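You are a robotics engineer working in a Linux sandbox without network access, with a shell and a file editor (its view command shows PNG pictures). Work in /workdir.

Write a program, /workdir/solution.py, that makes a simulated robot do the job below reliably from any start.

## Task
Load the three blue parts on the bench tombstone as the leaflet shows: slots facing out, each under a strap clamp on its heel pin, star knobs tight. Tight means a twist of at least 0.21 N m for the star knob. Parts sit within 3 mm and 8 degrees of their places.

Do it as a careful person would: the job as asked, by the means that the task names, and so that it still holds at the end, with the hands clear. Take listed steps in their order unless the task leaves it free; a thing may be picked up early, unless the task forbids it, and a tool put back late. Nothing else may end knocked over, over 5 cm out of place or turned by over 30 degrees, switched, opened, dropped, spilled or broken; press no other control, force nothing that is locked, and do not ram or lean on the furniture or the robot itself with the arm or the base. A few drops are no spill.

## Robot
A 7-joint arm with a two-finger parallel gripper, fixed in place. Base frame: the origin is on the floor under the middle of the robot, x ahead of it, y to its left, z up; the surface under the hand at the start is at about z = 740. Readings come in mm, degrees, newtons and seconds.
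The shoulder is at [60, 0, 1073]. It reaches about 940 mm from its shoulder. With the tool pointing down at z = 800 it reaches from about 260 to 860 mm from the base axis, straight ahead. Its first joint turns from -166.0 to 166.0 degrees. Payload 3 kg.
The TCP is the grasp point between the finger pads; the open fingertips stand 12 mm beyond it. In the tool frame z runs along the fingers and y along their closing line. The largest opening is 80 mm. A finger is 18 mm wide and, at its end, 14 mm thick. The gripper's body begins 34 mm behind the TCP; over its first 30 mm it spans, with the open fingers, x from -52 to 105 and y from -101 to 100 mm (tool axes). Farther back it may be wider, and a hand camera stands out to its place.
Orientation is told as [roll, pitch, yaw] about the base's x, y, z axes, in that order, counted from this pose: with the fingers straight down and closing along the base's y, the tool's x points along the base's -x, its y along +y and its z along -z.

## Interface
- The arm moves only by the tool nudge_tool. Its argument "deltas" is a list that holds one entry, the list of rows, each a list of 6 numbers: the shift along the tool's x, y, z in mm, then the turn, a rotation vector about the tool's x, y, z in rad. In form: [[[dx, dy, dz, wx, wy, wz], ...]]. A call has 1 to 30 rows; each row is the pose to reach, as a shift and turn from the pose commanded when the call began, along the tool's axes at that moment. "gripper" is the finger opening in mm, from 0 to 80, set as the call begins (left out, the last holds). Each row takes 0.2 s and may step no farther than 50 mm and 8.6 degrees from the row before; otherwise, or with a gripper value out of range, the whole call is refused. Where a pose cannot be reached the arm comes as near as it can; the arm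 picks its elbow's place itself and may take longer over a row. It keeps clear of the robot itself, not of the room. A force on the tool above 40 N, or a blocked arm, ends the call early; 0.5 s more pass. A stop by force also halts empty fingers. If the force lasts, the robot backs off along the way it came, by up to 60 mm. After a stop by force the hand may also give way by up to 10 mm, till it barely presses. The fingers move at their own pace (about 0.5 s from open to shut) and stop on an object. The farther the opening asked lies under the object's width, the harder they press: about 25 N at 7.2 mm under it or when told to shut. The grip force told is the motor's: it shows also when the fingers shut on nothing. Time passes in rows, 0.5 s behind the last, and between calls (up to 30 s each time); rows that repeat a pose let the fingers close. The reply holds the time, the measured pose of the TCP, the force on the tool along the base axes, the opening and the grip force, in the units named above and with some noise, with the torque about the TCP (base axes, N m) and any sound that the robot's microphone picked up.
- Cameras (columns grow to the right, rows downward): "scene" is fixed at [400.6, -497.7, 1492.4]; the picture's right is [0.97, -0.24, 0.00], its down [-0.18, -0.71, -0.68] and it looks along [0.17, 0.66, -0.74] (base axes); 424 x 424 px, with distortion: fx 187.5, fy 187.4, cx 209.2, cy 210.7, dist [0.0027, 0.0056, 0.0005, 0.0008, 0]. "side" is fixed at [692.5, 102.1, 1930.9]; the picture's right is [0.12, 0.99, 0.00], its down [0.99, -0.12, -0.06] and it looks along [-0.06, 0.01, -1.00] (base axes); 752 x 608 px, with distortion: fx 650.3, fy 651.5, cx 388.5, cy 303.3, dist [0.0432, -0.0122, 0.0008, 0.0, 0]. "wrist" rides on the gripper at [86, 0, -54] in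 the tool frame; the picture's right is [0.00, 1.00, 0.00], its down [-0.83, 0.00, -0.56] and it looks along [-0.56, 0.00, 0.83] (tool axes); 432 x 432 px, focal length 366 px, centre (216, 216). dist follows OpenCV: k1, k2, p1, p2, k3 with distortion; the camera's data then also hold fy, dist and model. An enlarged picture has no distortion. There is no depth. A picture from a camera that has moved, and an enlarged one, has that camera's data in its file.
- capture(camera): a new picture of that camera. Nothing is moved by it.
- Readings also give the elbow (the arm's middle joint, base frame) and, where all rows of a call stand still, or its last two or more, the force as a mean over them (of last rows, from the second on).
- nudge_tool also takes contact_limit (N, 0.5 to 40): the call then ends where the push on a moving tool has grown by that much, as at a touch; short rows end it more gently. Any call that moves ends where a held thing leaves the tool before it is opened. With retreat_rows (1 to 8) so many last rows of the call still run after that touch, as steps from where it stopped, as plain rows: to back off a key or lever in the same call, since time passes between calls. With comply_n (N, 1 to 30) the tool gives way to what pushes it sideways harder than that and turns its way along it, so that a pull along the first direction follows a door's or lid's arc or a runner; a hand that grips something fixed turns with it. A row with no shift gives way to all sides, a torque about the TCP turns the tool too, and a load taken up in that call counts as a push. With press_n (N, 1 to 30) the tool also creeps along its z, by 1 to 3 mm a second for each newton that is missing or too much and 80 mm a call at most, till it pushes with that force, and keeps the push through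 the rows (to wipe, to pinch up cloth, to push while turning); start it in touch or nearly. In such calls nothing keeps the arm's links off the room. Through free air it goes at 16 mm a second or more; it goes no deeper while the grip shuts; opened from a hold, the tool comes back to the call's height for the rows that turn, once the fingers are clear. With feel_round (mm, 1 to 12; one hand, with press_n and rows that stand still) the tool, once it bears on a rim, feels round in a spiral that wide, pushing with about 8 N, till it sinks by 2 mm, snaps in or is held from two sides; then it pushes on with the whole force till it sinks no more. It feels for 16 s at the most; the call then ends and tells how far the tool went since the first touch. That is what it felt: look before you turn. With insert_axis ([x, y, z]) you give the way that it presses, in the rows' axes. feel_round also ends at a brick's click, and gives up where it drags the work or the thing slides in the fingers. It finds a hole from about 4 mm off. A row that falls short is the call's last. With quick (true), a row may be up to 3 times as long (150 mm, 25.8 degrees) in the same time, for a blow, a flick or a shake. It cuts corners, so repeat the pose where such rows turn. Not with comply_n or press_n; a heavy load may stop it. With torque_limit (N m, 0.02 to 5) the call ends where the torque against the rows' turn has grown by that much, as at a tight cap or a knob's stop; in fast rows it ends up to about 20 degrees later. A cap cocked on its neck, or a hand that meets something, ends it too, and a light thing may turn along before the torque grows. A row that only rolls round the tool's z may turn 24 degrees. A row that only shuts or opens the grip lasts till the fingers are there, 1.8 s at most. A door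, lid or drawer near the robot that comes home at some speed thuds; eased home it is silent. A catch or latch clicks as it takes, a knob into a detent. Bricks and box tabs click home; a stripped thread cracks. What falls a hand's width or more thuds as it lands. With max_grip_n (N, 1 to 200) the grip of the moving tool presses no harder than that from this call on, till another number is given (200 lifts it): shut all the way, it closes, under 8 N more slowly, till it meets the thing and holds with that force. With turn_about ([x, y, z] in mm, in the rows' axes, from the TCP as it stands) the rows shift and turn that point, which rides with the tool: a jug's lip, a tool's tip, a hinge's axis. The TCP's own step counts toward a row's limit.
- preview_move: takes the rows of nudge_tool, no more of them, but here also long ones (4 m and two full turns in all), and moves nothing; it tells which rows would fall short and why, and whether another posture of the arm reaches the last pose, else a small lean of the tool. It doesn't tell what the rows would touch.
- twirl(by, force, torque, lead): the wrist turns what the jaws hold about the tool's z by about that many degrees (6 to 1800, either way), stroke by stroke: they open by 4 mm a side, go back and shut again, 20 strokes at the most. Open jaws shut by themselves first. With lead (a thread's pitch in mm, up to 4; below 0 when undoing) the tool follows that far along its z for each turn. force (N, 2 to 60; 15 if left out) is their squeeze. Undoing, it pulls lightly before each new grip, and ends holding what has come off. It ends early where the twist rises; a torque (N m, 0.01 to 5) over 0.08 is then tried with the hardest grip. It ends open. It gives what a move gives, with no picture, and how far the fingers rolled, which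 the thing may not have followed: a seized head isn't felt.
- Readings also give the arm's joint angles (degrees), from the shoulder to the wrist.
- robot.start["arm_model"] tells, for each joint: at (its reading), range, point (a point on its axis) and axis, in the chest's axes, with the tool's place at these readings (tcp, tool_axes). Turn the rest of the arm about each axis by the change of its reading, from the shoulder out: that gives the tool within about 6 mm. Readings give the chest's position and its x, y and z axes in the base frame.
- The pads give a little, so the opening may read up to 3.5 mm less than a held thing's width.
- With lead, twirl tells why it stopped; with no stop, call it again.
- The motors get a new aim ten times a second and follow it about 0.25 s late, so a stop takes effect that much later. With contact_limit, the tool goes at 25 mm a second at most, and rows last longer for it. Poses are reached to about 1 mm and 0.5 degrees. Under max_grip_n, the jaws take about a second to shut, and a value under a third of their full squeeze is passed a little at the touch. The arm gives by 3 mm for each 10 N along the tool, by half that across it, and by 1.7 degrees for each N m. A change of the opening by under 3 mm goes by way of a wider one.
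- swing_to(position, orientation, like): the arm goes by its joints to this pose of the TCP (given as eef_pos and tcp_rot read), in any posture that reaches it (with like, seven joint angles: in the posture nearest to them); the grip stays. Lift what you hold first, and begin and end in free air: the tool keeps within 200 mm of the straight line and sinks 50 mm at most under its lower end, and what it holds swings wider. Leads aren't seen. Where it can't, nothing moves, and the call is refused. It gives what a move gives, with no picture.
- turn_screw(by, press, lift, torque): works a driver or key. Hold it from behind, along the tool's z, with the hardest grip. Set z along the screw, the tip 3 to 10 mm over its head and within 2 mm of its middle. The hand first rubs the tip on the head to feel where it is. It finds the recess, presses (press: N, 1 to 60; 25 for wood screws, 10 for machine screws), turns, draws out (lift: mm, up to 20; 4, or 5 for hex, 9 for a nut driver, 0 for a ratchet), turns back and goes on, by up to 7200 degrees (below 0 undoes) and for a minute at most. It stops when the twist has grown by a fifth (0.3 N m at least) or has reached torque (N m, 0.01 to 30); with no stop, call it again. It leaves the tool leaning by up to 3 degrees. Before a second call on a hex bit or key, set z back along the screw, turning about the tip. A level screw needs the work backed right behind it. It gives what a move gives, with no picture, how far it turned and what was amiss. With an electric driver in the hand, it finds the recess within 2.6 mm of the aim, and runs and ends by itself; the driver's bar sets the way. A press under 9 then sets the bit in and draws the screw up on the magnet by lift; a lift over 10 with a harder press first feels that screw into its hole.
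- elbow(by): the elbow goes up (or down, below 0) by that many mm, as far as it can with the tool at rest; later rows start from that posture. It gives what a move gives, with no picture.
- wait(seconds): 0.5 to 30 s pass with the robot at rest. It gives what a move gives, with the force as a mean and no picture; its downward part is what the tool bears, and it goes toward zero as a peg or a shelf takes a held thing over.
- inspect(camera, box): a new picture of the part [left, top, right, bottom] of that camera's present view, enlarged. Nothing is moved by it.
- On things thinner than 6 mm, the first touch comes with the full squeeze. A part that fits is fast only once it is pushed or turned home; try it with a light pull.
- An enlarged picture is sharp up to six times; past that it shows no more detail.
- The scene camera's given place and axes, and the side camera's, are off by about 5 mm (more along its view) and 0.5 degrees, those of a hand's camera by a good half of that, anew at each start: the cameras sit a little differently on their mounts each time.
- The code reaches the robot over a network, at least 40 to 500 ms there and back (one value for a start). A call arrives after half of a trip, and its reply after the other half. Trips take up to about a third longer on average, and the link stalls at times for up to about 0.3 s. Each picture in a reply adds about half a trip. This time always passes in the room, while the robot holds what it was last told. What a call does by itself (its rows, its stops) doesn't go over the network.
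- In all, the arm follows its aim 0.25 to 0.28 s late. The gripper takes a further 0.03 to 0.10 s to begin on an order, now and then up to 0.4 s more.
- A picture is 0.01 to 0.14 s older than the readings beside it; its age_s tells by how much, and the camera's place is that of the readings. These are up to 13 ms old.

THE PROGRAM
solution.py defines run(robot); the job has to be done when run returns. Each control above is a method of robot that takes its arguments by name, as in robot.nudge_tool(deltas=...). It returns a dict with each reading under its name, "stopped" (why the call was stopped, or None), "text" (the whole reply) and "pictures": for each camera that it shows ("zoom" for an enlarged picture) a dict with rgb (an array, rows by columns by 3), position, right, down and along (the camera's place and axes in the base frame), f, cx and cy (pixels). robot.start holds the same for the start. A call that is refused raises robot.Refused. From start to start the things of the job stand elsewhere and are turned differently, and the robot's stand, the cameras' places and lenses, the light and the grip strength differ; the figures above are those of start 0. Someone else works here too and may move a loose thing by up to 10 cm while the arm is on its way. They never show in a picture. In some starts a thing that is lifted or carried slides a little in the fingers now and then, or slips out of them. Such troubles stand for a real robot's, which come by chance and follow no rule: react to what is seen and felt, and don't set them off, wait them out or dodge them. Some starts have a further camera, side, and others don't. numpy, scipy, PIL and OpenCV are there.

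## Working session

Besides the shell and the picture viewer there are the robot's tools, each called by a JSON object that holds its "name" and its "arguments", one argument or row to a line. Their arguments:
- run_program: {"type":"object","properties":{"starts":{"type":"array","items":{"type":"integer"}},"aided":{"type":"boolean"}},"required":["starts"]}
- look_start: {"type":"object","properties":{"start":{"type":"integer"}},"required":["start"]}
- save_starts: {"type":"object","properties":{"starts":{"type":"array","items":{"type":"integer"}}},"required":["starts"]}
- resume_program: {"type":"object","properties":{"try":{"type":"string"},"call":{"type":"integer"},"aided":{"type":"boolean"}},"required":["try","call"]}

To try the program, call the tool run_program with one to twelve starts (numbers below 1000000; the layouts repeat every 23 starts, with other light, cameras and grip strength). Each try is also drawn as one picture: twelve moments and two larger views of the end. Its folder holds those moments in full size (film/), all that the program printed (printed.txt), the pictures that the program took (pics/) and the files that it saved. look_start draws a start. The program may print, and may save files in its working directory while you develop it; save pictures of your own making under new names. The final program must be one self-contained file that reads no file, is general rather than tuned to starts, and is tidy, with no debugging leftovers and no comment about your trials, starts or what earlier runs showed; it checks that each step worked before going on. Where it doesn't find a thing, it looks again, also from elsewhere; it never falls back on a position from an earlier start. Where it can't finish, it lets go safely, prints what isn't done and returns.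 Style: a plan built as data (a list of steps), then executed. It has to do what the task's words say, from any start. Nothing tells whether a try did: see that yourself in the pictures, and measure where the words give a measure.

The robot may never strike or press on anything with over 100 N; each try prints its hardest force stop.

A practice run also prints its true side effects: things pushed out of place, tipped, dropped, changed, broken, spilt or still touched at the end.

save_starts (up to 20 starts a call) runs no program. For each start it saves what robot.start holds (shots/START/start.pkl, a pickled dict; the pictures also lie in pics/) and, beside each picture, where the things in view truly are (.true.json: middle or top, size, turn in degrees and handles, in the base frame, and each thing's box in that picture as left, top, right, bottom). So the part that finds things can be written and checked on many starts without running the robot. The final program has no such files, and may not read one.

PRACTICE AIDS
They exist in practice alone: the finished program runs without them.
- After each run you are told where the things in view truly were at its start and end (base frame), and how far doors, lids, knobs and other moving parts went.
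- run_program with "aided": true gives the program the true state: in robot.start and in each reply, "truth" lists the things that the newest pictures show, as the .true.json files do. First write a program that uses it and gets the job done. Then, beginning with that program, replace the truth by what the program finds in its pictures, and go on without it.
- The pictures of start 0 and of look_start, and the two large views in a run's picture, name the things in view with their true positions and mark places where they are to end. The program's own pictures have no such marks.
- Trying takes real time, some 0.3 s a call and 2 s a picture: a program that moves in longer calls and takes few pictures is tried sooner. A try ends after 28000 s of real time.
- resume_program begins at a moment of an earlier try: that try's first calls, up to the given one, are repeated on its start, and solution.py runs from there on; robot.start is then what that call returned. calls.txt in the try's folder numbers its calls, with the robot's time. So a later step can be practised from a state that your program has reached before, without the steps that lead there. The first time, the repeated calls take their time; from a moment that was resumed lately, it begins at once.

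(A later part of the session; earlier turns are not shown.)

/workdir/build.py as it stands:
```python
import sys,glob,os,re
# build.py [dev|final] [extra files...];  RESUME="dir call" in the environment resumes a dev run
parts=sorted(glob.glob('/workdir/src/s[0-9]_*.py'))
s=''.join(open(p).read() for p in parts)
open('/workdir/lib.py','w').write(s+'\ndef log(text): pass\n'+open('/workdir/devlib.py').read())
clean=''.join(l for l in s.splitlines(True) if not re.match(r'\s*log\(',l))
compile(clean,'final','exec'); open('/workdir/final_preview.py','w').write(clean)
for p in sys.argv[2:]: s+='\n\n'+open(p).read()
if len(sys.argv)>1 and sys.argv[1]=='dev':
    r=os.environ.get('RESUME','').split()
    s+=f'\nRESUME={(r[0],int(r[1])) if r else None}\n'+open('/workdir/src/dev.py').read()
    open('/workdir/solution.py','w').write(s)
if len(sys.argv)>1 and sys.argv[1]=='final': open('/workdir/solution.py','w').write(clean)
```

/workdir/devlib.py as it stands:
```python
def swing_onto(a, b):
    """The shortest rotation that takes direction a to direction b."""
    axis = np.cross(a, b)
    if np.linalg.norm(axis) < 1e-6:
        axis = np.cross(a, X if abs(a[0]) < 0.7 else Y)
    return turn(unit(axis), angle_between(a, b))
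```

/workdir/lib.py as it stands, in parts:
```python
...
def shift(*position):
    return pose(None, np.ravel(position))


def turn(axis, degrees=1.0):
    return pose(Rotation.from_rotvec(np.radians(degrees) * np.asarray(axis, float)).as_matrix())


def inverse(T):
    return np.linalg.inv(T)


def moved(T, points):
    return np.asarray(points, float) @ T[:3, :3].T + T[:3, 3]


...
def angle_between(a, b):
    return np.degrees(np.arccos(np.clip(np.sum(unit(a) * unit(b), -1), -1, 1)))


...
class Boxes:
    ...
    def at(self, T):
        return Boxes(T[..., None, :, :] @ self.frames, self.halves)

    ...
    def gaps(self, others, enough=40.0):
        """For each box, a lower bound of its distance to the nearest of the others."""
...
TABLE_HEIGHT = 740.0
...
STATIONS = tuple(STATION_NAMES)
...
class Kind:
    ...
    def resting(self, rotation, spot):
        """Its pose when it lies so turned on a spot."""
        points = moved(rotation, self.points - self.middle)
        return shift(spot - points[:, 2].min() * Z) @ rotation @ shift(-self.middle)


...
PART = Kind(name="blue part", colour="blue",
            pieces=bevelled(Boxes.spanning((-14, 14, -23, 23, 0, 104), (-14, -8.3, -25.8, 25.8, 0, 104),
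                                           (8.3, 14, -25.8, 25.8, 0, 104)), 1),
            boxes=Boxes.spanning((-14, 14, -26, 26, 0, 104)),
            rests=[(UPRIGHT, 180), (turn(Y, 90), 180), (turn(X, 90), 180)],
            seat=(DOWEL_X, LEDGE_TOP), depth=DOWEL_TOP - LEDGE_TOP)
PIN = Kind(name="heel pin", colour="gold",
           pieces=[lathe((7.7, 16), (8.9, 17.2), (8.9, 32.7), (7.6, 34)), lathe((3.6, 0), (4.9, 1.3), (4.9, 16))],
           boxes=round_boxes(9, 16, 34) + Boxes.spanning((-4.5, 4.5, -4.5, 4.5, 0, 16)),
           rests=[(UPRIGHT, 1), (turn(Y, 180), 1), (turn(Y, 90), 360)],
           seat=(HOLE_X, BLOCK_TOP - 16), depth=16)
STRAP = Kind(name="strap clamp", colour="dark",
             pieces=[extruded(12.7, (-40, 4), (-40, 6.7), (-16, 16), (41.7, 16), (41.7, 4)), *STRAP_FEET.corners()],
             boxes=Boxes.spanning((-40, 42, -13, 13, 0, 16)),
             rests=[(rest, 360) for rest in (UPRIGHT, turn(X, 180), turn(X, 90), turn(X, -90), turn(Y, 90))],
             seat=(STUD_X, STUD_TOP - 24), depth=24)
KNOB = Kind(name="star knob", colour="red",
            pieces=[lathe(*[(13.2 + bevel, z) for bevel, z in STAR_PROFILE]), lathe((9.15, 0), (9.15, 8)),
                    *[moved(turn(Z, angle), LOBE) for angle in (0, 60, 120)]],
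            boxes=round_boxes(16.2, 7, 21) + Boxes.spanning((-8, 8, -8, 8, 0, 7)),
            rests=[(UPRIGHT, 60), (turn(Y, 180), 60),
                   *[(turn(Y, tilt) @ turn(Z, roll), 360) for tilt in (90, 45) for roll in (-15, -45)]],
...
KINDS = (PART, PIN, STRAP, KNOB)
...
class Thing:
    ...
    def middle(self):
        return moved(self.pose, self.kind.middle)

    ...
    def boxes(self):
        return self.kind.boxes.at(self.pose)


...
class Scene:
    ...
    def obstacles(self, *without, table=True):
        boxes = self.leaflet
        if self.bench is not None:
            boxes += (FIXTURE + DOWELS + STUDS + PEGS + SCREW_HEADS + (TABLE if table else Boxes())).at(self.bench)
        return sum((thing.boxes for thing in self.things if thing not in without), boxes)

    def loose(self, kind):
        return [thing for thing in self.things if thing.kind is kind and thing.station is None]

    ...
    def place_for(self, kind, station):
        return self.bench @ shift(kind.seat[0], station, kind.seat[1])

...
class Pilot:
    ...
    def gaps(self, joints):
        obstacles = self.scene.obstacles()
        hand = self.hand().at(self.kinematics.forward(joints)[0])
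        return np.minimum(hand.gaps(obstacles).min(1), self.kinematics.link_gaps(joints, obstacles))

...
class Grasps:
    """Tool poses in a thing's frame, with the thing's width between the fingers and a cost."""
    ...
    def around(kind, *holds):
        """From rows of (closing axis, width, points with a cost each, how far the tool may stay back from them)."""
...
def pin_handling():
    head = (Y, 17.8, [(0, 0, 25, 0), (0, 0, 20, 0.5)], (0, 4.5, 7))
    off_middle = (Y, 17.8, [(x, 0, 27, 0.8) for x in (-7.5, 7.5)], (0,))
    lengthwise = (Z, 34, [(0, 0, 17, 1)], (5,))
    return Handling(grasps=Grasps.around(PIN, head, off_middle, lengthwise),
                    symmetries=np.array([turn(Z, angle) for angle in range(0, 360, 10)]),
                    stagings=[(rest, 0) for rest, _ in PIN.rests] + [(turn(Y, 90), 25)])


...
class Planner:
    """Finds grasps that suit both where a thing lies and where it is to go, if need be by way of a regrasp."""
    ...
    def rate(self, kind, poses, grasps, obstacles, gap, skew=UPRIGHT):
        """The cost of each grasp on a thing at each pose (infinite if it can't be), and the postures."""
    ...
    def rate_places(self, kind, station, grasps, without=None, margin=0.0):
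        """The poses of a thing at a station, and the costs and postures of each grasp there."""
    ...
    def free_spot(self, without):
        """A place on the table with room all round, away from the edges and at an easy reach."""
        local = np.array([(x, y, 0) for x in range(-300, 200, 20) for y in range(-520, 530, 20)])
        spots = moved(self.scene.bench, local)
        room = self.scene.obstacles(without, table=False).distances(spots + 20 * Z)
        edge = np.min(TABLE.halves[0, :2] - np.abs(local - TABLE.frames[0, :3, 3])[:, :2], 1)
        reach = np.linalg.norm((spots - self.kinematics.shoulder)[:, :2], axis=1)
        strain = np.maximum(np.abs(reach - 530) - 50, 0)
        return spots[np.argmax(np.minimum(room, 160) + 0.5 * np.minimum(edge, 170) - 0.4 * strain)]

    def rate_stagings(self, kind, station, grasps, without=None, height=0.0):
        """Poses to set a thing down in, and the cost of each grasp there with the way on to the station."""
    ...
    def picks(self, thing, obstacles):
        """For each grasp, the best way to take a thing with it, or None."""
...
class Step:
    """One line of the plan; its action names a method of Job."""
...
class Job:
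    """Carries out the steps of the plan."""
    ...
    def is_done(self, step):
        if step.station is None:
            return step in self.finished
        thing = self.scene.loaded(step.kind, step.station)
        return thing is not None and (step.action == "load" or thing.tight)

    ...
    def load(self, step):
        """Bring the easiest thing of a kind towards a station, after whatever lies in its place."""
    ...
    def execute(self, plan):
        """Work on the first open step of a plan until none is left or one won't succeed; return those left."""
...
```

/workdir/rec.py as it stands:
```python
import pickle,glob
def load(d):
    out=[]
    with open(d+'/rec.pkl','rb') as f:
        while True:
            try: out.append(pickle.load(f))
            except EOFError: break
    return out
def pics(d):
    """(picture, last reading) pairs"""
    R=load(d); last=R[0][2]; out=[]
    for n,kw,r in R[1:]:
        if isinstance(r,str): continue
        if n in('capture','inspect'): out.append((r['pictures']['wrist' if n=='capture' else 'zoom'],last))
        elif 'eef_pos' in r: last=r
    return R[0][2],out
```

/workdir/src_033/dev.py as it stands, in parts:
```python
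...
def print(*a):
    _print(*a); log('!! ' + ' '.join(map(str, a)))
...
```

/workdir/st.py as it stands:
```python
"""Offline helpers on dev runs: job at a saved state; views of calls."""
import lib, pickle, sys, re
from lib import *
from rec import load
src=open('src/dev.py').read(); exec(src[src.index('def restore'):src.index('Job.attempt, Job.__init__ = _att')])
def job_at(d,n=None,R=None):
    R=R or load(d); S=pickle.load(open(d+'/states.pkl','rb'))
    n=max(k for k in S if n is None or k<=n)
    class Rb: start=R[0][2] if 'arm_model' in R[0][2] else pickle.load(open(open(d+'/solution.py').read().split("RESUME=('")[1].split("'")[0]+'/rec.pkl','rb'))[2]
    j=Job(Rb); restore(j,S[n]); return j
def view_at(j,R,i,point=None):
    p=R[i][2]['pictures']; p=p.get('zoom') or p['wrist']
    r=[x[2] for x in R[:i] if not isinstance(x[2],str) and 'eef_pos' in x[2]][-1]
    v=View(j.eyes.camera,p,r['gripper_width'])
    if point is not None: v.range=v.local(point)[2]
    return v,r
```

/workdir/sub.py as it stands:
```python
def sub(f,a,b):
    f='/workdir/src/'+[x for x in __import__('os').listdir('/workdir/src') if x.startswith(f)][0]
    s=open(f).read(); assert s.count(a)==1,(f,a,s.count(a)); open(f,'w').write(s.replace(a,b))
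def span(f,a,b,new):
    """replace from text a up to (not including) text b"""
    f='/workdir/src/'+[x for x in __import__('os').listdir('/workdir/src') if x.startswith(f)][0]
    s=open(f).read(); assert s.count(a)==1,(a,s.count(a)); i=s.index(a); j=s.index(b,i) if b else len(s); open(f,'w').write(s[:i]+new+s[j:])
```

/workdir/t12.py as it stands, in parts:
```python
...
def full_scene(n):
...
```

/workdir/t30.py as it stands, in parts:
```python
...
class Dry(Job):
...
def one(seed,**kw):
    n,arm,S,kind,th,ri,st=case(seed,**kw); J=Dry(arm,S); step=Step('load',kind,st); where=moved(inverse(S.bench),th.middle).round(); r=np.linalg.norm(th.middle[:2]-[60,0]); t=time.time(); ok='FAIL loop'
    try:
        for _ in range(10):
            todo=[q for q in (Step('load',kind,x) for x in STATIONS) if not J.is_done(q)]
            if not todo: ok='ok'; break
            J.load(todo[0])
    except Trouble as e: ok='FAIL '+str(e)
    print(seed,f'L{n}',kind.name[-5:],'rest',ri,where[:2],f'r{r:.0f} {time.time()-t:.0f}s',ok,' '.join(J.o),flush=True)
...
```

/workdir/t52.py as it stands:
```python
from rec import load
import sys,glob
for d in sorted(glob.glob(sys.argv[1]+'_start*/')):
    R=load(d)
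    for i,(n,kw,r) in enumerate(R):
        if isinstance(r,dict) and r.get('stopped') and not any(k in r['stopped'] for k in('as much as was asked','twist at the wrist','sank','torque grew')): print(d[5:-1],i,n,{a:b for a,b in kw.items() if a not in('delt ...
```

```bash
cd /workdir && export OMP_NUM_THREADS=1 OPENBLAS_NUM_THREADS=1; python3 build.py; sed -n 1,30p t12.py; cat > t56.py <<'E'
"""cost of the direct way from each rest at the free spot to each station, by layout"""
from t12 import *
for n in map(int,sys.argv[1:]):
    arm,S=full_scene(n); P=Planner(arm.kinematics,S); out=f'L{n} {S.bench[:2,3].round()}'
    for kind in KINDS:
        H=P.handling[kind]; out+=f'\n  {kind.name[-5:]:5}'
        for st,th in zip(STATIONS,S.loose(kind)):
            spot=P.free_spot(th); ob=S.obstacles(th,table=False)
            last=P.rate_places(kind,st,H.grasps,th)[1].min(0); fit_,last=H.grasps[np.isfinite(last)],last[np.isfinite(last)]
            row=[]
            for rest,_ in kind.rests:
                lying=np.array([kind.resting(turn(Z,y)@rest,spot) for y in range(0,360,30)])
                c=(P.rate(kind,lying,fit_,ob,5)[0]+last).min(1)
                row.append('-' if not np.isfinite(c.min()) else f'{c.min():.0f}({np.isfinite(c).sum()})')
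            out+=f' | {" ".join(row)}'
            th.pose=S.place_for(kind,st); th.station=st
    print(out,flush=True)
E
time python3 t56.py 1 0 7 8 12 2 21 9
```

```text
from t9 import *
def full_scene(n):
    arm,S,V=scene_of(n); S.things=true_things(n)
    K={k.name:k for k in KINDS}
    S.things=[t for t in S.things]
    for name,T in pickle.load(open(f'v/things{n}.pkl','rb')):
        th=Thing(K[name],T)
        if all(np.linalg.norm(th.middle-o.middle)>12 for o in S.things):
            if th.kind is PART and slot_evidence(th,V,S.screens('blue',th))<0: th.pose=th.pose@turn(Z,180)
            S.things.append(th)
    return arm,S
if __name__=='__main__':
  for n in map(int,sys.argv[1:]):
    arm,S=full_scene(n); P=Planner(arm.kinematics,S); t=time.time(); o=[]
    for kind in KINDS:
        for st in (0,90,-90):
            for att in range(4):
                picks=[p for p in (P.best_pick(th,st) for th in S.loose(kind)) if p]
                if not picks:
                    th=S.loose(kind)[0]; o.append(f'!!{kind.name[-5:]} {moved(inverse(S.bench),th.middle).round()} r={np.linalg.norm(th.middle[:2]-[60,0]):.0f}'); S.things.remove(th); S.things.append(Thing(kind,S.place_for(kind,st),st)); break
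                p=min(picks,key=lambda p:p.cost); S.things.remove(p.thing)
                T,q,final=P.best_place(kind,st,p.grasp)
                l=lambda T:round(float(angle_between(T[:3,2],-Z)))
                sk=np.linalg.norm(rotation_vector(inverse(p.pose@p.grasp.frames[0])@p.tool))
                if p.cost>2.5 or not final: o.append(f"{kind.name[-5:]}{'' if final else '>stage'} c={p.cost:.1f} lean {l(p.tool)}>{l(T@p.grasp.frames[0])}"+(f' skew{sk:.0f}' if sk>1 else '')+(f' tilt{angle_between(p.thing.pose[:3,2],Z):.0f}>{angle_between(T[:3,2],Z):.0f}'))
                if not final and kind is PIN and 5<abs(angle_between(T[:3,2],Z)-90)<40: T=kind.resting(swing_onto(T[:3,2],T[:3,2]*[1,1,0])@pose(T[:3,:3]),moved(T,kind.middle)*[1,1,0]+740*Z)
                S.things.append(Thing(kind,T,st if final else None))
                if final: break
    print(n,f'{time.time()-t:.0f}s',' | '.join(o),flush=True)
L1 [700. 110.]
   part | 1(12) 4(8) - | 1(12) 4(12) - | 1(12) 4(12) -
  l pin | 1(12) - - | 1(12) - - | 1(12) - 6(10)
  clamp | 1(12) - - - 2(10) | 1(12) - - - 2(10) | 1(12) - - - 2(10)
   knob | 0(12) - - - 1(9) 1(9) | 0(12) - - - 1(9) 1(9) | 0(12) - - - 1(10) 1(10)
L0 [650. 110.]
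   part | 1(12) - - | 1(12) 4(12) - | 1(12) - -
  l pin | 1(12) - 6(10) | 1(12) - 6(10) | 1(12) - 6(12)
  clamp | 1(12) - - - 2(10) | 1(12) - - - 2(11) | 1(12) - - - 2(10)
   knob | 0(12) - - - 1(10) 1(10) | 0(12) - - - 1(10) 1(10) | 0(12) - - - 1(10) 1(10)
L7 [650. -40.]
   part | 1(12) - - | 1(12) - - | 1(12) 5(12) -
  l pin | 1(12) - 7(10) | 1(12) - 6(12) | 1(12) - 6(10)
  clamp | 1(12) - - - 2(10) | 1(12) - - - 2(10) | 1(12) - - - 2(10)
   knob | 0(12) - - - 1(10) 1(10) | 0(12) - - - 1(10) 1(10) | 0(12) - - - 1(10) 1(10)
L8 [ 608. -311.]
   part | 1(12) 4(12) - | 1(12) 4(12) - | 1(12) 5(12) -
  l pin | 1(12) - - | 1(12) - - | 1(12) - 6(12)
  clamp | 1(12) - - - 2(10) | 1(12) - - - 2(10) | 1(12) - - - 2(10)
   knob | 0(12) - - - 1(10) 1(10) | 0(12) - - - 1(10) 1(10) | 0(12) - - - 1(10) 1(10)
L12 [ 502. -417.]
   part | 1(12) - - | 1(12) 5(12) - | 1(12) 5(12) -
  l pin | 1(12) - - | 1(12) - 8(11) | 1(12) - 6(11)
  clamp | 1(12) - - - 2(11) | 1(12) - - - 2(11) | 1(12) - - - 2(11)
   knob | 0(12) - - - 1(10) 1(10) | 0(12) - - - 1(10) 1(10) | 0(12) - - - 1(10) 1(10)
L2 [ 537. -311.]
   part | 1(12) - - | 1(12) 4(12) - | 1(12) - -
  l pin | 1(12) - 6(12) | 1(12) - 6(10) | 1(12) - 5(12)
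  clamp | 1(12) - - - 2(10) | 1(12) - - - 2(10) | 1(12) - - - 2(10)
   knob | 0(12) - - - 1(9) 1(9) | 0(12) - - - 1(9) 1(9) | 0(12) - - - 1(9) 1(9)
L21 [600. 160.]
   part | 1(12) - - | 1(12) 5(12) - | 1(12) - -
  l pin | 1(12) - 6(12) | 1(12) - 6(9) | 1(12) - 6(12)
  clamp | 1(12) - - - 2(10) | 1(12) - - - 2(10) | 1(12) - - - 2(9)
   knob | 0(12) - - - 1(9) 1(9) | 0(12) - - - 1(9) 1(9) | 0(12) - - - 1(9) 1(9)
L9 [600.  10.]
   part | 1(12) - - | 1(12) - - | 1(12) - -
  l pin | 1(12) - 6(12) | 1(12) - 5(12) | 1(12) - 5(12)
  clamp | 1(12) - - - 2(10) | 1(12) - - - 2(10) | 1(12) - - - 2(10)
   knob | 0(12) - - - 1(10) 1(10) | 0(12) - - - 1(10) 1(10) | 0(12) - - - 1(10) 1(10)
real	2m36.820s
user	1m52.810s
sys	0m30.659s
```

```bash
cd /workdir && export OMP_NUM_THREADS=1 OPENBLAS_NUM_THREADS=1
cat > t57.py <<'E'
from t12 import *
for n in map(int,sys.argv[1:]):
    arm,S=full_scene(n); P=Planner(arm.kinematics,S); th=S.loose(PIN)[0]; spot=P.free_spot(th); ob=S.obstacles(th,table=False)
    print('L',n,spot.round())
    sym=P.handling[PIN].symmetries
    for x,z in product((0,3,5,7.5),(27,29,31,33)):
        G=Grasps.around(PIN,(Y,17.8,[(s*x,0,z,0) for s in (-1,1)],(0,)))
        lying=np.array([PIN.resting(turn(Z,y)@turn(Y,90),spot) for y in range(0,360,30)])
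        a=P.rate(PIN,lying,G,ob,5)[0]
        row=[]
        for h in (0,):
            up=np.array([shift(h*Z)@PIN.resting(turn(Z,y),spot) for y in range(0,360,30)])
            b=P.rate(PIN,up,G,ob,4)[0]
            c=a.min(0)+b.min(0); i=np.argmin(c)
            lean=angle_between(G.frames[:,:3,2],-Z)
            row.append(f'{c[i]:.1f} lean {lean[i]:.0f} n {np.isfinite(a[:,i]).sum()} {np.isfinite(b[:,i]).sum()}' if np.isfinite(c[i]) else f'- lying>={lean[np.isfinite(a.min(0))].min():.0f} standing<={lean[np.isfinite(b.min(0))].max():.0f}')
        print(x,z,*row)
E
python3 t57.py 1
```

```text
L 1 [460. 290. 740.]Traceback (most recent call last):
  File "/workdir/t57.py", line 16, in <module>
    row.append(f'{c[i]:.1f} lean {lean[i]:.0f} n {np.isfinite(a[:,i]).sum()} {np.isfinite(b[:,i]).sum()}' if np.isfinite(c[i]) else f'- lying>={lean[np.isfinite(a.min(0))].min():.0f} standing<={lean[np.isfinite(b.min(0))].max():.0f}')
                                                                                                                                                ~~~~~~~~~~~~~~~~~~~~~~~~~~~~~~~^^
    return umr_minimum(a, axis, None, out, keepdims, initial, where)
ValueError: zero-size array to reduction operation minimum which has no identity
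```

```bash
cd /workdir && export OMP_NUM_THREADS=1 OPENBLAS_NUM_THREADS=1; sed -i 's/\]\.min():\.0f} standing/].min(initial=999):.0f} standing/; s/\]\.max():\.0f}'"'"')/].max(initial=0):.0f}'"'"')/; s/product((0,3,5,7.5),(27,29,31,33))/product((6,7.5,9),(27,29,31,33,35))/' t57.py; python3 t57.py 1
```

```text
L 1 [460. 290. 740.]
6 27 - lying>=82 standing<=52
6 29 - lying>=82 standing<=52
6 31 - lying>=82 standing<=60
6 33 - lying>=82 standing<=60
6 35 - lying>=82 standing<=60
7.5 27 - lying>=45 standing<=52
7.5 29 - lying>=45 standing<=52
7.5 31 2.7 lean 60 n 10 6
7.5 33 2.7 lean 60 n 10 6
7.5 35 2.7 lean 60 n 10 6
9 27 - lying>=45 standing<=52
9 29 - lying>=45 standing<=52
9 31 2.7 lean 60 n 10 6
9 33 2.7 lean 60 n 10 6
9 35 2.8 lean 60 n 10 6
```

```bash
cd /workdir && export OMP_NUM_THREADS=1 OPENBLAS_NUM_THREADS=1; python3 - <<'E'
from sub import *
sub('s6','''    off_middle = (Y, 17.8, [(x, 0, 27, 0.8) for x in (-7.5, 7.5)], (0,))
''','''    off_middle = (Y, 17.8, [(x, 0, z, cost) for x in (-7.5, 7.5) for z, cost in ((27, 0.8), (31, 1.2))], (0,))
''')
E
python3 build.py; python3 t56.py 1 8 12 | grep "^L\|pin"; cat > x3.py <<'E'
def run(robot):
    job = Job(robot)
    job.execute([Step("load", PIN, s) for s in STATIONS] + [Step("inspect", PIN)])
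E
RESUME="runs/033_start185 279" python3 build.py dev x3.py
```

```text
L1 [700. 110.]
  l pin | 1(12) - - | 1(12) - - | 1(12) - 6(10)
L8 [ 608. -311.]
  l pin | 1(12) - - | 1(12) - - | 1(12) - 6(12)
L12 [ 502. -417.]
  l pin | 1(12) - - | 1(12) - 8(11) | 1(12) - 6(11)
```

{"name": "resume_program", "arguments": {
  "try": "033_start185",
  "call": 279
}}

```text
start 185: the program ran to its end; ended at 2161 s after 504 calls; force stops 0; side effects: none; picture: runs/034_start185/film.png
truly, at the start (base frame, mm): blue part middle [879.0, 345.0, 792.0], turned 102.0 degrees; heel pin middle [850.0, -321.0, 757.0], turned 117.0 degrees; strap clamp middle [490.0, -83.0, 748.0], turned 6.0 degrees; blue part middle [616.0, 387.0, 804.0], turned -31.0 degrees; heel pin middle [600.0, -103.0, 757.0], turned -148.0 degrees; strap clamp middle [753.0, -315.0, 748.0], turned 7.0 degrees; blue part middle [707.0, 449.0, 804.0], turned 122.0 degrees; heel pin middle [539.0, 29.0, 757.0], turned -158.0 degrees; strap clamp middle [648.0, -216.0, 748.0], turned -116.0 degrees; star knob middle [744.0, -229.0, 750.0], turned -24.0 degrees; star knob middle [816.0, 96.0, 750.0], turned -130.0 degrees; star knob middle [567.0, -346.0, 750.0], turned -49.0 degrees
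truly, at the end (base frame, mm): blue part middle [686.0, 20.0, 850.0], turned -90.0 degrees; heel pin middle [818.0, -98.0, 757.0], turned -91.0 degrees; strap clamp middle [490.0, -83.0, 748.0], turned 6.0 degrees; blue part middle [685.0, 200.0, 850.0], turned -90.0 degrees; heel pin middle [582.0, -174.0, 749.0], turned 166.0 degrees; strap clamp middle [753.0, -315.0, 748.0], turned 7.0 degrees; blue part middle [686.0, 110.0, 850.0], turned -90.0 degrees; heel pin middle [461.0, 270.0, 749.0], turned -90.0 degrees; strap clamp middle [648.0, -216.0, 748.0], turned -116.0 degrees; star knob middle [744.0, -229.0, 750.0], turned -24.0 degrees; star knob middle [817.0, -64.0, 750.0], turned -130.0 degrees; star knob middle [567.0, -346.0, 750.0], turned -49.0 degrees
```

```bash
cd /workdir && export OMP_NUM_THREADS=1 OPENBLAS_NUM_THREADS=1; sed 's/  */ /g' runs/034_start185/log.txt | cut -c1-150 | head -42
```

```text
load heel pin at the middle station (582 s)
 [call 0]
 heel pin at [473.6 16.4 748.9] cost 33.2 lean 0 grasp [-4.5 0. 25. ]
 confirm 0.99 [-0.6 0.1 -0. ] -0.8
 gripped 16.9 off [ 0. -0.1 -0.5]
 firm 0.75 [0.08 0.11 0.06] [0. 0.1 0.1]
 slid 0.80 [ 1.02 0.07 -0.65] [-0. 2.4 0.1]
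 staging at [443. 270. 749.]
load heel pin at the middle station (649 s)
 [call 21]
 heel pin at [460.1 264.1 748.9] cost 33.2 lean 0 grasp [-4.5 0. 25. ]
 confirm 0.99 [ 0. 0.1 -0. ] -0.6
 gripped 16.7 off [-0.9 0.6 -0.1]
 firm 0.76 [-0.23 0.07 -0.05] [ 0. -0. 0.]
 slid 0.83 [-2.08 0.11 1.42] [ 0. -2.8 0.2]
 staging at [443. 270. 749.]
load heel pin at the middle station (712 s)
 [call 42]
 heel pin at [460. 269.5 748.9] cost 33.2 lean 0 grasp [-4.5 0. 25. ]
 confirm 0.99 [-0.1 0.2 -0. ] -0.6
 gripped 17.0 off [-0.2 0.7 0.2]
 firm 0.76 [-0.21 -0.03 -0.05] [ 0. -0. -0.]
 slid 0.85 [-1.6 0.01 1.01] [-0. -2.2 -0.1]
 staging at [443. 270. 749.]
load heel pin at the middle station (776 s)
 [call 63]
 heel pin at [459.4 267.6 748.9] cost 33.2 lean 0 grasp [-4.5 0. 25. ]
 confirm 0.99 [-0.2 0.1 -0. ] -0.7
 gripped 16.6 off [ 0.3 -0.4 -0. ]
 firm 0.76 [-0.04 0.05 -0.01] [ 0. -0. 0.]
 slid 0.84 [ 1.2 -0. -1.06] [ 0. 2.3 -0. ]
 staging at [443. 270. 749.]
load heel pin at the middle station (841 s)
 [call 84]
 heel pin at [459.5 272.2 748.9] cost 33.2 lean 0 grasp [-4.5 0. 25. ]
 confirm 0.99 [-0.3 -0. -0. ] -0.7
 gripped 16.5 off [-0.2 0.4 0.8]
 firm 0.66 [ 0.05 -0.11 0.06] [-0. 0.1 -0.1]
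 slid 0.77 [-2.92 -0.08 2.47] [ 0. -3.1 -0.1]
 staging at [443. 270. 753.]
load heel pin at the middle station (906 s)
 [call 105]
```

```bash
cd /workdir && export OMP_NUM_THREADS=1 OPENBLAS_NUM_THREADS=1; cat > t58.py <<'E'
from st import *
j=job_at('runs/033_start185',300); P=j.planner; S=j.scene
th=min(S.loose(PIN),key=lambda t:np.linalg.norm(t.middle[:2]-[460,270])); H=P.handling[PIN]
ob=S.obstacles(th,table=False); picks=P.picks(th,ob)
print(P.free_spot(th), th.middle)
poses,costs,_=P.rate_stagings(PIN,0.0,H.grasps,th)
lean=angle_between(H.grasps.frames[:,:3,2],-Z)
for i,p in enumerate(picks):
    if abs(H.grasps.frames[i,2,3]-31)<0.01 and 50<lean[i]<70: print(i,H.grasps.frames[i,:3,3].round(1),lean[i].round(),p and round(p.cost,1),costs[:12,i].round(1))
E
python3 t58.py
```

```text
[460.00570667 269.86327927 739.90278547] [460.00570667 269.86327927 748.80278547]
628 [-7.5  0.  31. ] 68.0 1.7 [inf inf inf inf inf inf inf inf inf inf inf inf]
630 [ 7.5  0.  31. ] 68.0 None [inf inf inf inf inf inf inf inf inf inf inf inf]
632 [-7.5  0.  31. ] 60.0 1.9 [inf inf inf inf inf inf inf inf inf inf inf inf]
634 [ 7.5  0.  31. ] 60.0 None [inf inf inf inf inf inf inf inf inf inf inf inf]
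636 [-7.5  0.  31. ] 52.0 None [inf inf inf inf inf inf inf inf inf inf inf inf]
638 [ 7.5  0.  31. ] 52.0 None [inf inf inf inf inf inf inf inf inf inf inf inf]
692 [-7.5  0.  31. ] 52.0 None [inf 6.7 6.7 6.7 6.7 6.7 inf inf inf 6.7 6.7 inf]
694 [ 7.5  0.  31. ] 52.0 None [inf 6.7 6.7 6.7 6.7 6.7 inf inf inf 6.7 6.7 inf]
696 [-7.5  0.  31. ] 60.0 None [inf inf inf inf inf inf inf inf inf inf inf inf]
698 [ 7.5  0.  31. ] 60.0 1.9 [inf inf inf inf inf inf inf inf inf inf inf inf]
700 [-7.5  0.  31. ] 68.0 None [inf inf inf inf inf inf inf inf inf inf inf inf]
702 [ 7.5  0.  31. ] 68.0 1.7 [inf inf inf inf inf inf inf inf inf inf inf inf]
804 [-7.5  0.  31. ] 68.0 1.7 [inf inf inf inf inf inf inf inf inf inf inf inf]
806 [ 7.5  0.  31. ] 68.0 None [inf inf inf inf inf inf inf inf inf inf inf inf]
808 [-7.5  0.  31. ] 60.0 1.9 [inf inf inf inf inf inf inf inf inf inf inf inf]
810 [ 7.5  0.  31. ] 60.0 None [inf inf inf inf inf inf inf inf inf inf inf inf]
812 [-7.5  0.  31. ] 52.0 None [inf inf inf 6.7 6.7 inf inf 6.7 6.7 6.7 6.7 6.7]
814 [ 7.5  0.  31. ] 52.0 None [inf inf inf 6.7 6.7 inf inf 6.7 6.7 6.7 6.7 6.7]
868 [-7.5  0.  31. ] 52.0 None [inf inf inf inf inf inf inf inf inf inf inf inf]
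870 [ 7.5  0.  31. ] 52.0 None [inf inf inf inf inf inf inf inf inf inf inf inf]
872 [-7.5  0.  31. ] 60.0 None [inf inf inf inf inf inf inf inf inf inf inf inf]
874 [ 7.5  0.  31. ] 60.0 1.9 [inf inf inf inf inf inf inf inf inf inf inf inf]
876 [-7.5  0.  31. ] 68.0 None [inf inf inf inf inf inf inf inf inf inf inf inf]
878 [ 7.5  0.  31. ] 68.0 1.7 [inf inf inf inf inf inf inf inf inf inf inf inf]
```

```bash
cd /workdir && export OMP_NUM_THREADS=1 OPENBLAS_NUM_THREADS=1; python3 - <<'E'
from sub import *
sub('s6','((27, 0.8), (31, 1.2))','((27, 0.8), (32, 1.2))')
sub('s6','''        spots = moved(self.scene.bench, local)
''','''        spots = moved(self.scene.bench, local) * [1, 1, 0] + TABLE_HEIGHT * Z
''')
E
python3 build.py; cat > t59.py <<'E'
"""dry run: all three things of a kind in the same rest, where they started"""
from t30 import *
kind={'s':STRAP,'p':PART,'n':PIN,'k':KNOB}[sys.argv[1]]; rests=list(map(int,sys.argv[2].split(',')))
for n in map(int,sys.argv[3:]):
  for ri in rests:
    g=np.random.default_rng(n*10+ri); arm,S=full_scene(n)
    for k in KINDS[:KINDS.index(kind)]:
        for th,st in zip(S.loose(k),STATIONS): th.pose=S.place_for(k,st); th.station=st
    for th in S.loose(kind):
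        ob=S.obstacles(th,table=False); m=th.middle
        while 1:
            T=kind.resting(turn(Z,g.uniform(0,360))@kind.rests[ri][0],np.r_[m[:2]+g.normal(0,25,2),740])
            if kind.boxes.at(T).gaps(ob).min()>0: break
        th.pose=T
    J=Dry(arm,S); ok='FAIL loop'; t=time.time()
    try:
        for _ in range(16):
            todo=[q for q in (Step('load',kind,x) for x in STATIONS) if not J.is_done(q)]
            if not todo: ok='ok'; break
            J.load(todo[0])
    except Trouble as e: ok='FAIL '+str(e)+' '+str([(moved(inverse(S.bench),t.middle).round()[:2],round(np.linalg.norm(t.middle[:2]-[60,0]))) for t in S.loose(kind)])
    print(f'L{n}',kind.name[-5:],'rest',ri,f'{time.time()-t:.0f}s',ok,' '.join(J.o),flush=True)
E
timeout 570 python3 t59.py n 2 1 8 12 0 7
```

```text
L1 l pin rest 2 49s ok [45>45 t90>0] [0>0 t90>90] [45>45 t90>0] drag25 [38>52 t90>0]
L8 l pin rest 2 24s FAIL the heel pin cannot be reached [(array([154., 146.]), 824), (array([165.,  26.]), 796)] [15>15 t90>90] [45>45 t90>0]
L12 l pin rest 2 100s ok [30>60 t90>0] [0>0 t0>0] [0>0 t90>90] [45>45 t90>0] [0>0 t90>90] [45>45 t90>0]
L0 l pin rest 2 89s ok [45>45 t90>0] [30>60 t90>0] [0>0 t0>0] [0>0 t90>90] [38>52 t90>0]
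L7 l pin rest 2 130s ok [0>0 t90>90] [45>45 t90>0] [15>15 t90>90] [45>45 t90>0] drag25 drag25 drag25 drag25 drag25 [15>15 t90>90] [45>45 t90>0]
```

```bash
cd /workdir && export OMP_NUM_THREADS=1 OPENBLAS_NUM_THREADS=1; cat > t60.py <<'E'
"""dry run from a saved state: t60.py DIR CALL s|p|n|k"""
from t30 import *
from st import job_at
j=job_at(sys.argv[1],int(sys.argv[2])); kind={'s':STRAP,'p':PART,'n':PIN,'k':KNOB}[sys.argv[3]]
J=Dry(j.arm,j.scene); ok='FAIL loop'
try:
    for _ in range(12):
        todo=[q for q in (Step('load',kind,x) for x in STATIONS) if not J.is_done(q)]
        if not todo: ok='ok'; break
        J.load(todo[0])
except Trouble as e: ok='FAIL '+str(e)
print(ok,' '.join(J.o))
E
python3 t60.py runs/033_start185 279 n; cat > x3.py <<'E'
TRIES_PER_STEP = 5
def run(robot):
    job = Job(robot)
    job.execute([Step("load", PIN, s) for s in STATIONS] + [Step("inspect", PIN)])
E
RESUME="runs/033_start185 279" python3 build.py dev x3.py
```

```text
ok [30>60 t90>0] [0>0 t0>0] [0>0 t90>90] [45>45 t90>0] [22>43 t180>115] [45>45 t90>0]
```

{"name": "resume_program", "arguments": {
  "try": "033_start185",
  "call": 279
}}

```text
start 185: the program ran to its end; ended at 1121 s after 210 calls; force stops 0; side effects: none; picture: runs/035_start185/film.png
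truly, at the start (base frame, mm): blue part middle [879.0, 345.0, 792.0], turned 102.0 degrees; heel pin middle [850.0, -321.0, 757.0], turned 117.0 degrees; strap clamp middle [490.0, -83.0, 748.0], turned 6.0 degrees; blue part middle [616.0, 387.0, 804.0], turned -31.0 degrees; heel pin middle [600.0, -103.0, 757.0], turned -148.0 degrees; strap clamp middle [753.0, -315.0, 748.0], turned 7.0 degrees; blue part middle [707.0, 449.0, 804.0], turned 122.0 degrees; heel pin middle [539.0, 29.0, 757.0], turned -158.0 degrees; strap clamp middle [648.0, -216.0, 748.0], turned -116.0 degrees; star knob middle [744.0, -229.0, 750.0], turned -24.0 degrees; star knob middle [816.0, 96.0, 750.0], turned -130.0 degrees; star knob middle [567.0, -346.0, 750.0], turned -49.0 degrees
truly, at the end (base frame, mm): blue part middle [686.0, 20.0, 850.0], turned -90.0 degrees; heel pin middle [746.0, 20.0, 889.0], turned -95.0 degrees; strap clamp middle [490.0, -83.0, 748.0], turned 6.0 degrees; blue part middle [685.0, 200.0, 850.0], turned -90.0 degrees; heel pin middle [746.0, 200.0, 889.0], turned 126.0 degrees; strap clamp middle [753.0, -315.0, 748.0], turned 7.0 degrees; blue part middle [686.0, 110.0, 850.0], turned -90.0 degrees; heel pin middle [746.0, 110.0, 889.0], turned -102.0 degrees; strap clamp middle [648.0, -216.0, 748.0], turned -116.0 degrees; star knob middle [744.0, -229.0, 750.0], turned -24.0 degrees; star knob middle [817.0, -64.0, 750.0], turned -130.0 degrees; star knob middle [567.0, -346.0, 750.0], turned -49.0 degrees; leaflet middle [1001.0, -30.0, 873.0], turned -88.0 degrees
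load heel pin at the right station: the heel pin did not come up well
```

```bash
cd /workdir && export OMP_NUM_THREADS=1 OPENBLAS_NUM_THREADS=1; sed 's/  */ /g' runs/035_start185/log.txt | grep -v "call\|survey" | cut -c1-130; python3 t52.py runs/035
```

```text
load heel pin at the middle station (582 s)
 heel pin at [473.4 16.2 748.9] cost 10.5 lean 30 grasp [ 7.5 0. 32. ]
 confirm 0.91 [-0.3 0.6 -0. ] -0.4
 gripped 17.2 off [-0.2 -0. -0.1]
 firm 0.62 [-0.21 0.02 -0.01] [-0. 0.2 -0. ]
 slid 0.63 [-2.66 0.03 1.57] [-0. -1.2 -0. ]
 staging at [460. 270. 740.]
load heel pin at the middle station (653 s)
 heel pin at [460.2 270.2 757. ] cost 1.0 lean 0 grasp [-0. 0. 32.]
 confirm 0.99 [ 0.2 -0. -0. ] 0.0
 gripped 17.0 off [ 0.3 -0.5 -0.4]
 firm 0.00 [0. 0. 0.] [0. 0. 0.]
 slid -0.00 [-0. -0. 0.] [0. 0. 0.]
 in hand: not in sight
 entry off [0.1 0.1 0.1]
 left 1.8 early 2.0 off [ 0.3 0.2 -0.2] force [-0.2, -1.2, -0.4]
load heel pin at the left station (716 s)
 heel pin at [ 581.4 -174.2 748.9] cost 11.3 lean 0 grasp [-4.5 0. 25. ]
 confirm 0.99 [ 0.1 0.1 -0. ] 0.5
 gripped 16.7 off [-0.7 0.2 0.3]
 firm 0.67 [-0.28 -0.15 -0.08] [-0. -0.1 -0.1]
 slid 0.81 [-2.68 -0.09 1.78] [-0. -3.9 -0.2]
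 staging at [445. 261. 749.]
load heel pin at the left station (780 s)
 heel pin at [458.4 271.7 748.9] cost 7.1 lean 45 grasp [-7.5 0. 32. ]
 confirm 0.98 [ 0.3 0.1 -0. ] -0.9
 gripped 17.2 off [ 0.8 -0.4 -0.2]
 firm 0.81 [0.55 0.1 0.14] [-0. -0. 0.]
 slid 0.82 [0.34 0.12 0.53] [-0. -0.7 0.1]
 entry off [ 0.3 -0.4 -0. ]
 left 6.9 early 7.0 off [-0.4 0.1 -0.1] force [-1.2, 0.5, -0.4]
load heel pin at the right station (837 s)
 heel pin at [817.6 -97.5 757. ] cost 15.4 lean 23 grasp [-1.7 0. 15.8]
 confirm 0.98 [ 0.4 -0.3 -0. ] -0.0
 gripped 16.9 off [ 0.3 -0.1 0.1]
 firm 0.74 [-0.17 -0.11 -0.01] [-0. 0. 0.]
 slid 0.80 [-2.51 -0.05 2.44] [-0. 7.8 0.1]
 staging at [460. 254. 762.]
load heel pin at the right station (902 s)
 heel pin at [457. 267.9 748.8] cost 11.3 lean 5 grasp [-6.8 0. 18.2]
 confirm 0.67 [0.4 2.2 0. ] 2.8
 gripped 17.2 off [ 0.1 -0.1 0.4]
 firm 0.15 [-0.18 -0.02 -0.06] [ 0. -0.1 0. ]
 slid 0.77 [2.01 0.04 2.46] [ -0. -22.5 0. ]
 firm 0.96 [-0.07 0.02 -0.04] [-0. 0. 0.]
 slid 0.94 [-0.35 0.02 0.17] [ 0. -0.8 0. ]
 staging at [445. 261. 749.]
load heel pin at the right station (965 s)
 heel pin at [458.9 268.6 748.9] cost 6.0 lean 45 grasp [ 7.5 0. 32. ]
 confirm 0.98 [ 0. 0.2 -0. ] -0.7
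 gripped 16.9 off [ 0. -0.2 0.3]
!! load heel pin at the right station: the heel pin did not come up well
load heel pin at the right station (1000 s)
 blue part 0.0 0.83 [ 0.1 -0.2 -0.1] 0.1
 blue part 90.0 0.82 [ 0.2 -0.3 -0.4] 0.7
 blue part -90.0 0.86 [ 0.1 -0.3 -0.2] -0.1
 heel pin 0.0 0.82 [ 0.4 -0.2 0.4] 5.6
 heel pin 90.0 0.81 [-0.2 0.2 0.3] 5.4
load heel pin at the right station (1038 s)
 heel pin at [455. 267. 748.9] cost 7.5 lean 45 grasp [ 7.5 0. 32. ]
 confirm 0.98 [-0.1 -0.2 -0. ] -0.0
 gripped 16.7 off [ 0.3 0.5 -0.2]
 firm 0.87 [ 0.12 -0.08 0.08] [ 0. -0. -0.]
 slid 0.89 [-0.69 -0.08 1.08] [ 0. -0.6 -0.1]
 entry off [-0.5 0.2 0.1]
 left 2.3 early 2.0 off [-0.2 0.1 0.3] force [1.3, 0.1, -1.3]
inspect heel pin (1104 s)
 blue part 0.0 0.81 [-0.1 -0.3 -0.1] 0.3
 blue part 90.0 0.82 [-0. -0.4 -0.5] 0.7
 blue part -90.0 0.85 [-0.1 -0.4 -0.2] -0.1
 heel pin 0.0 0.81 [ 0.2 -0.2 0. ] 7.8
 heel pin 90.0 0.81 [-0.4 0.3 -0.1] -10.8
 heel pin -90.0 0.79 [-0.3 0.3 0.6] 1.9
035_start185 152 nudge_tool {} [471.7, 276.4, 886.4] stopped in row 9: the held thing left the tool; the commanded pose is 
```

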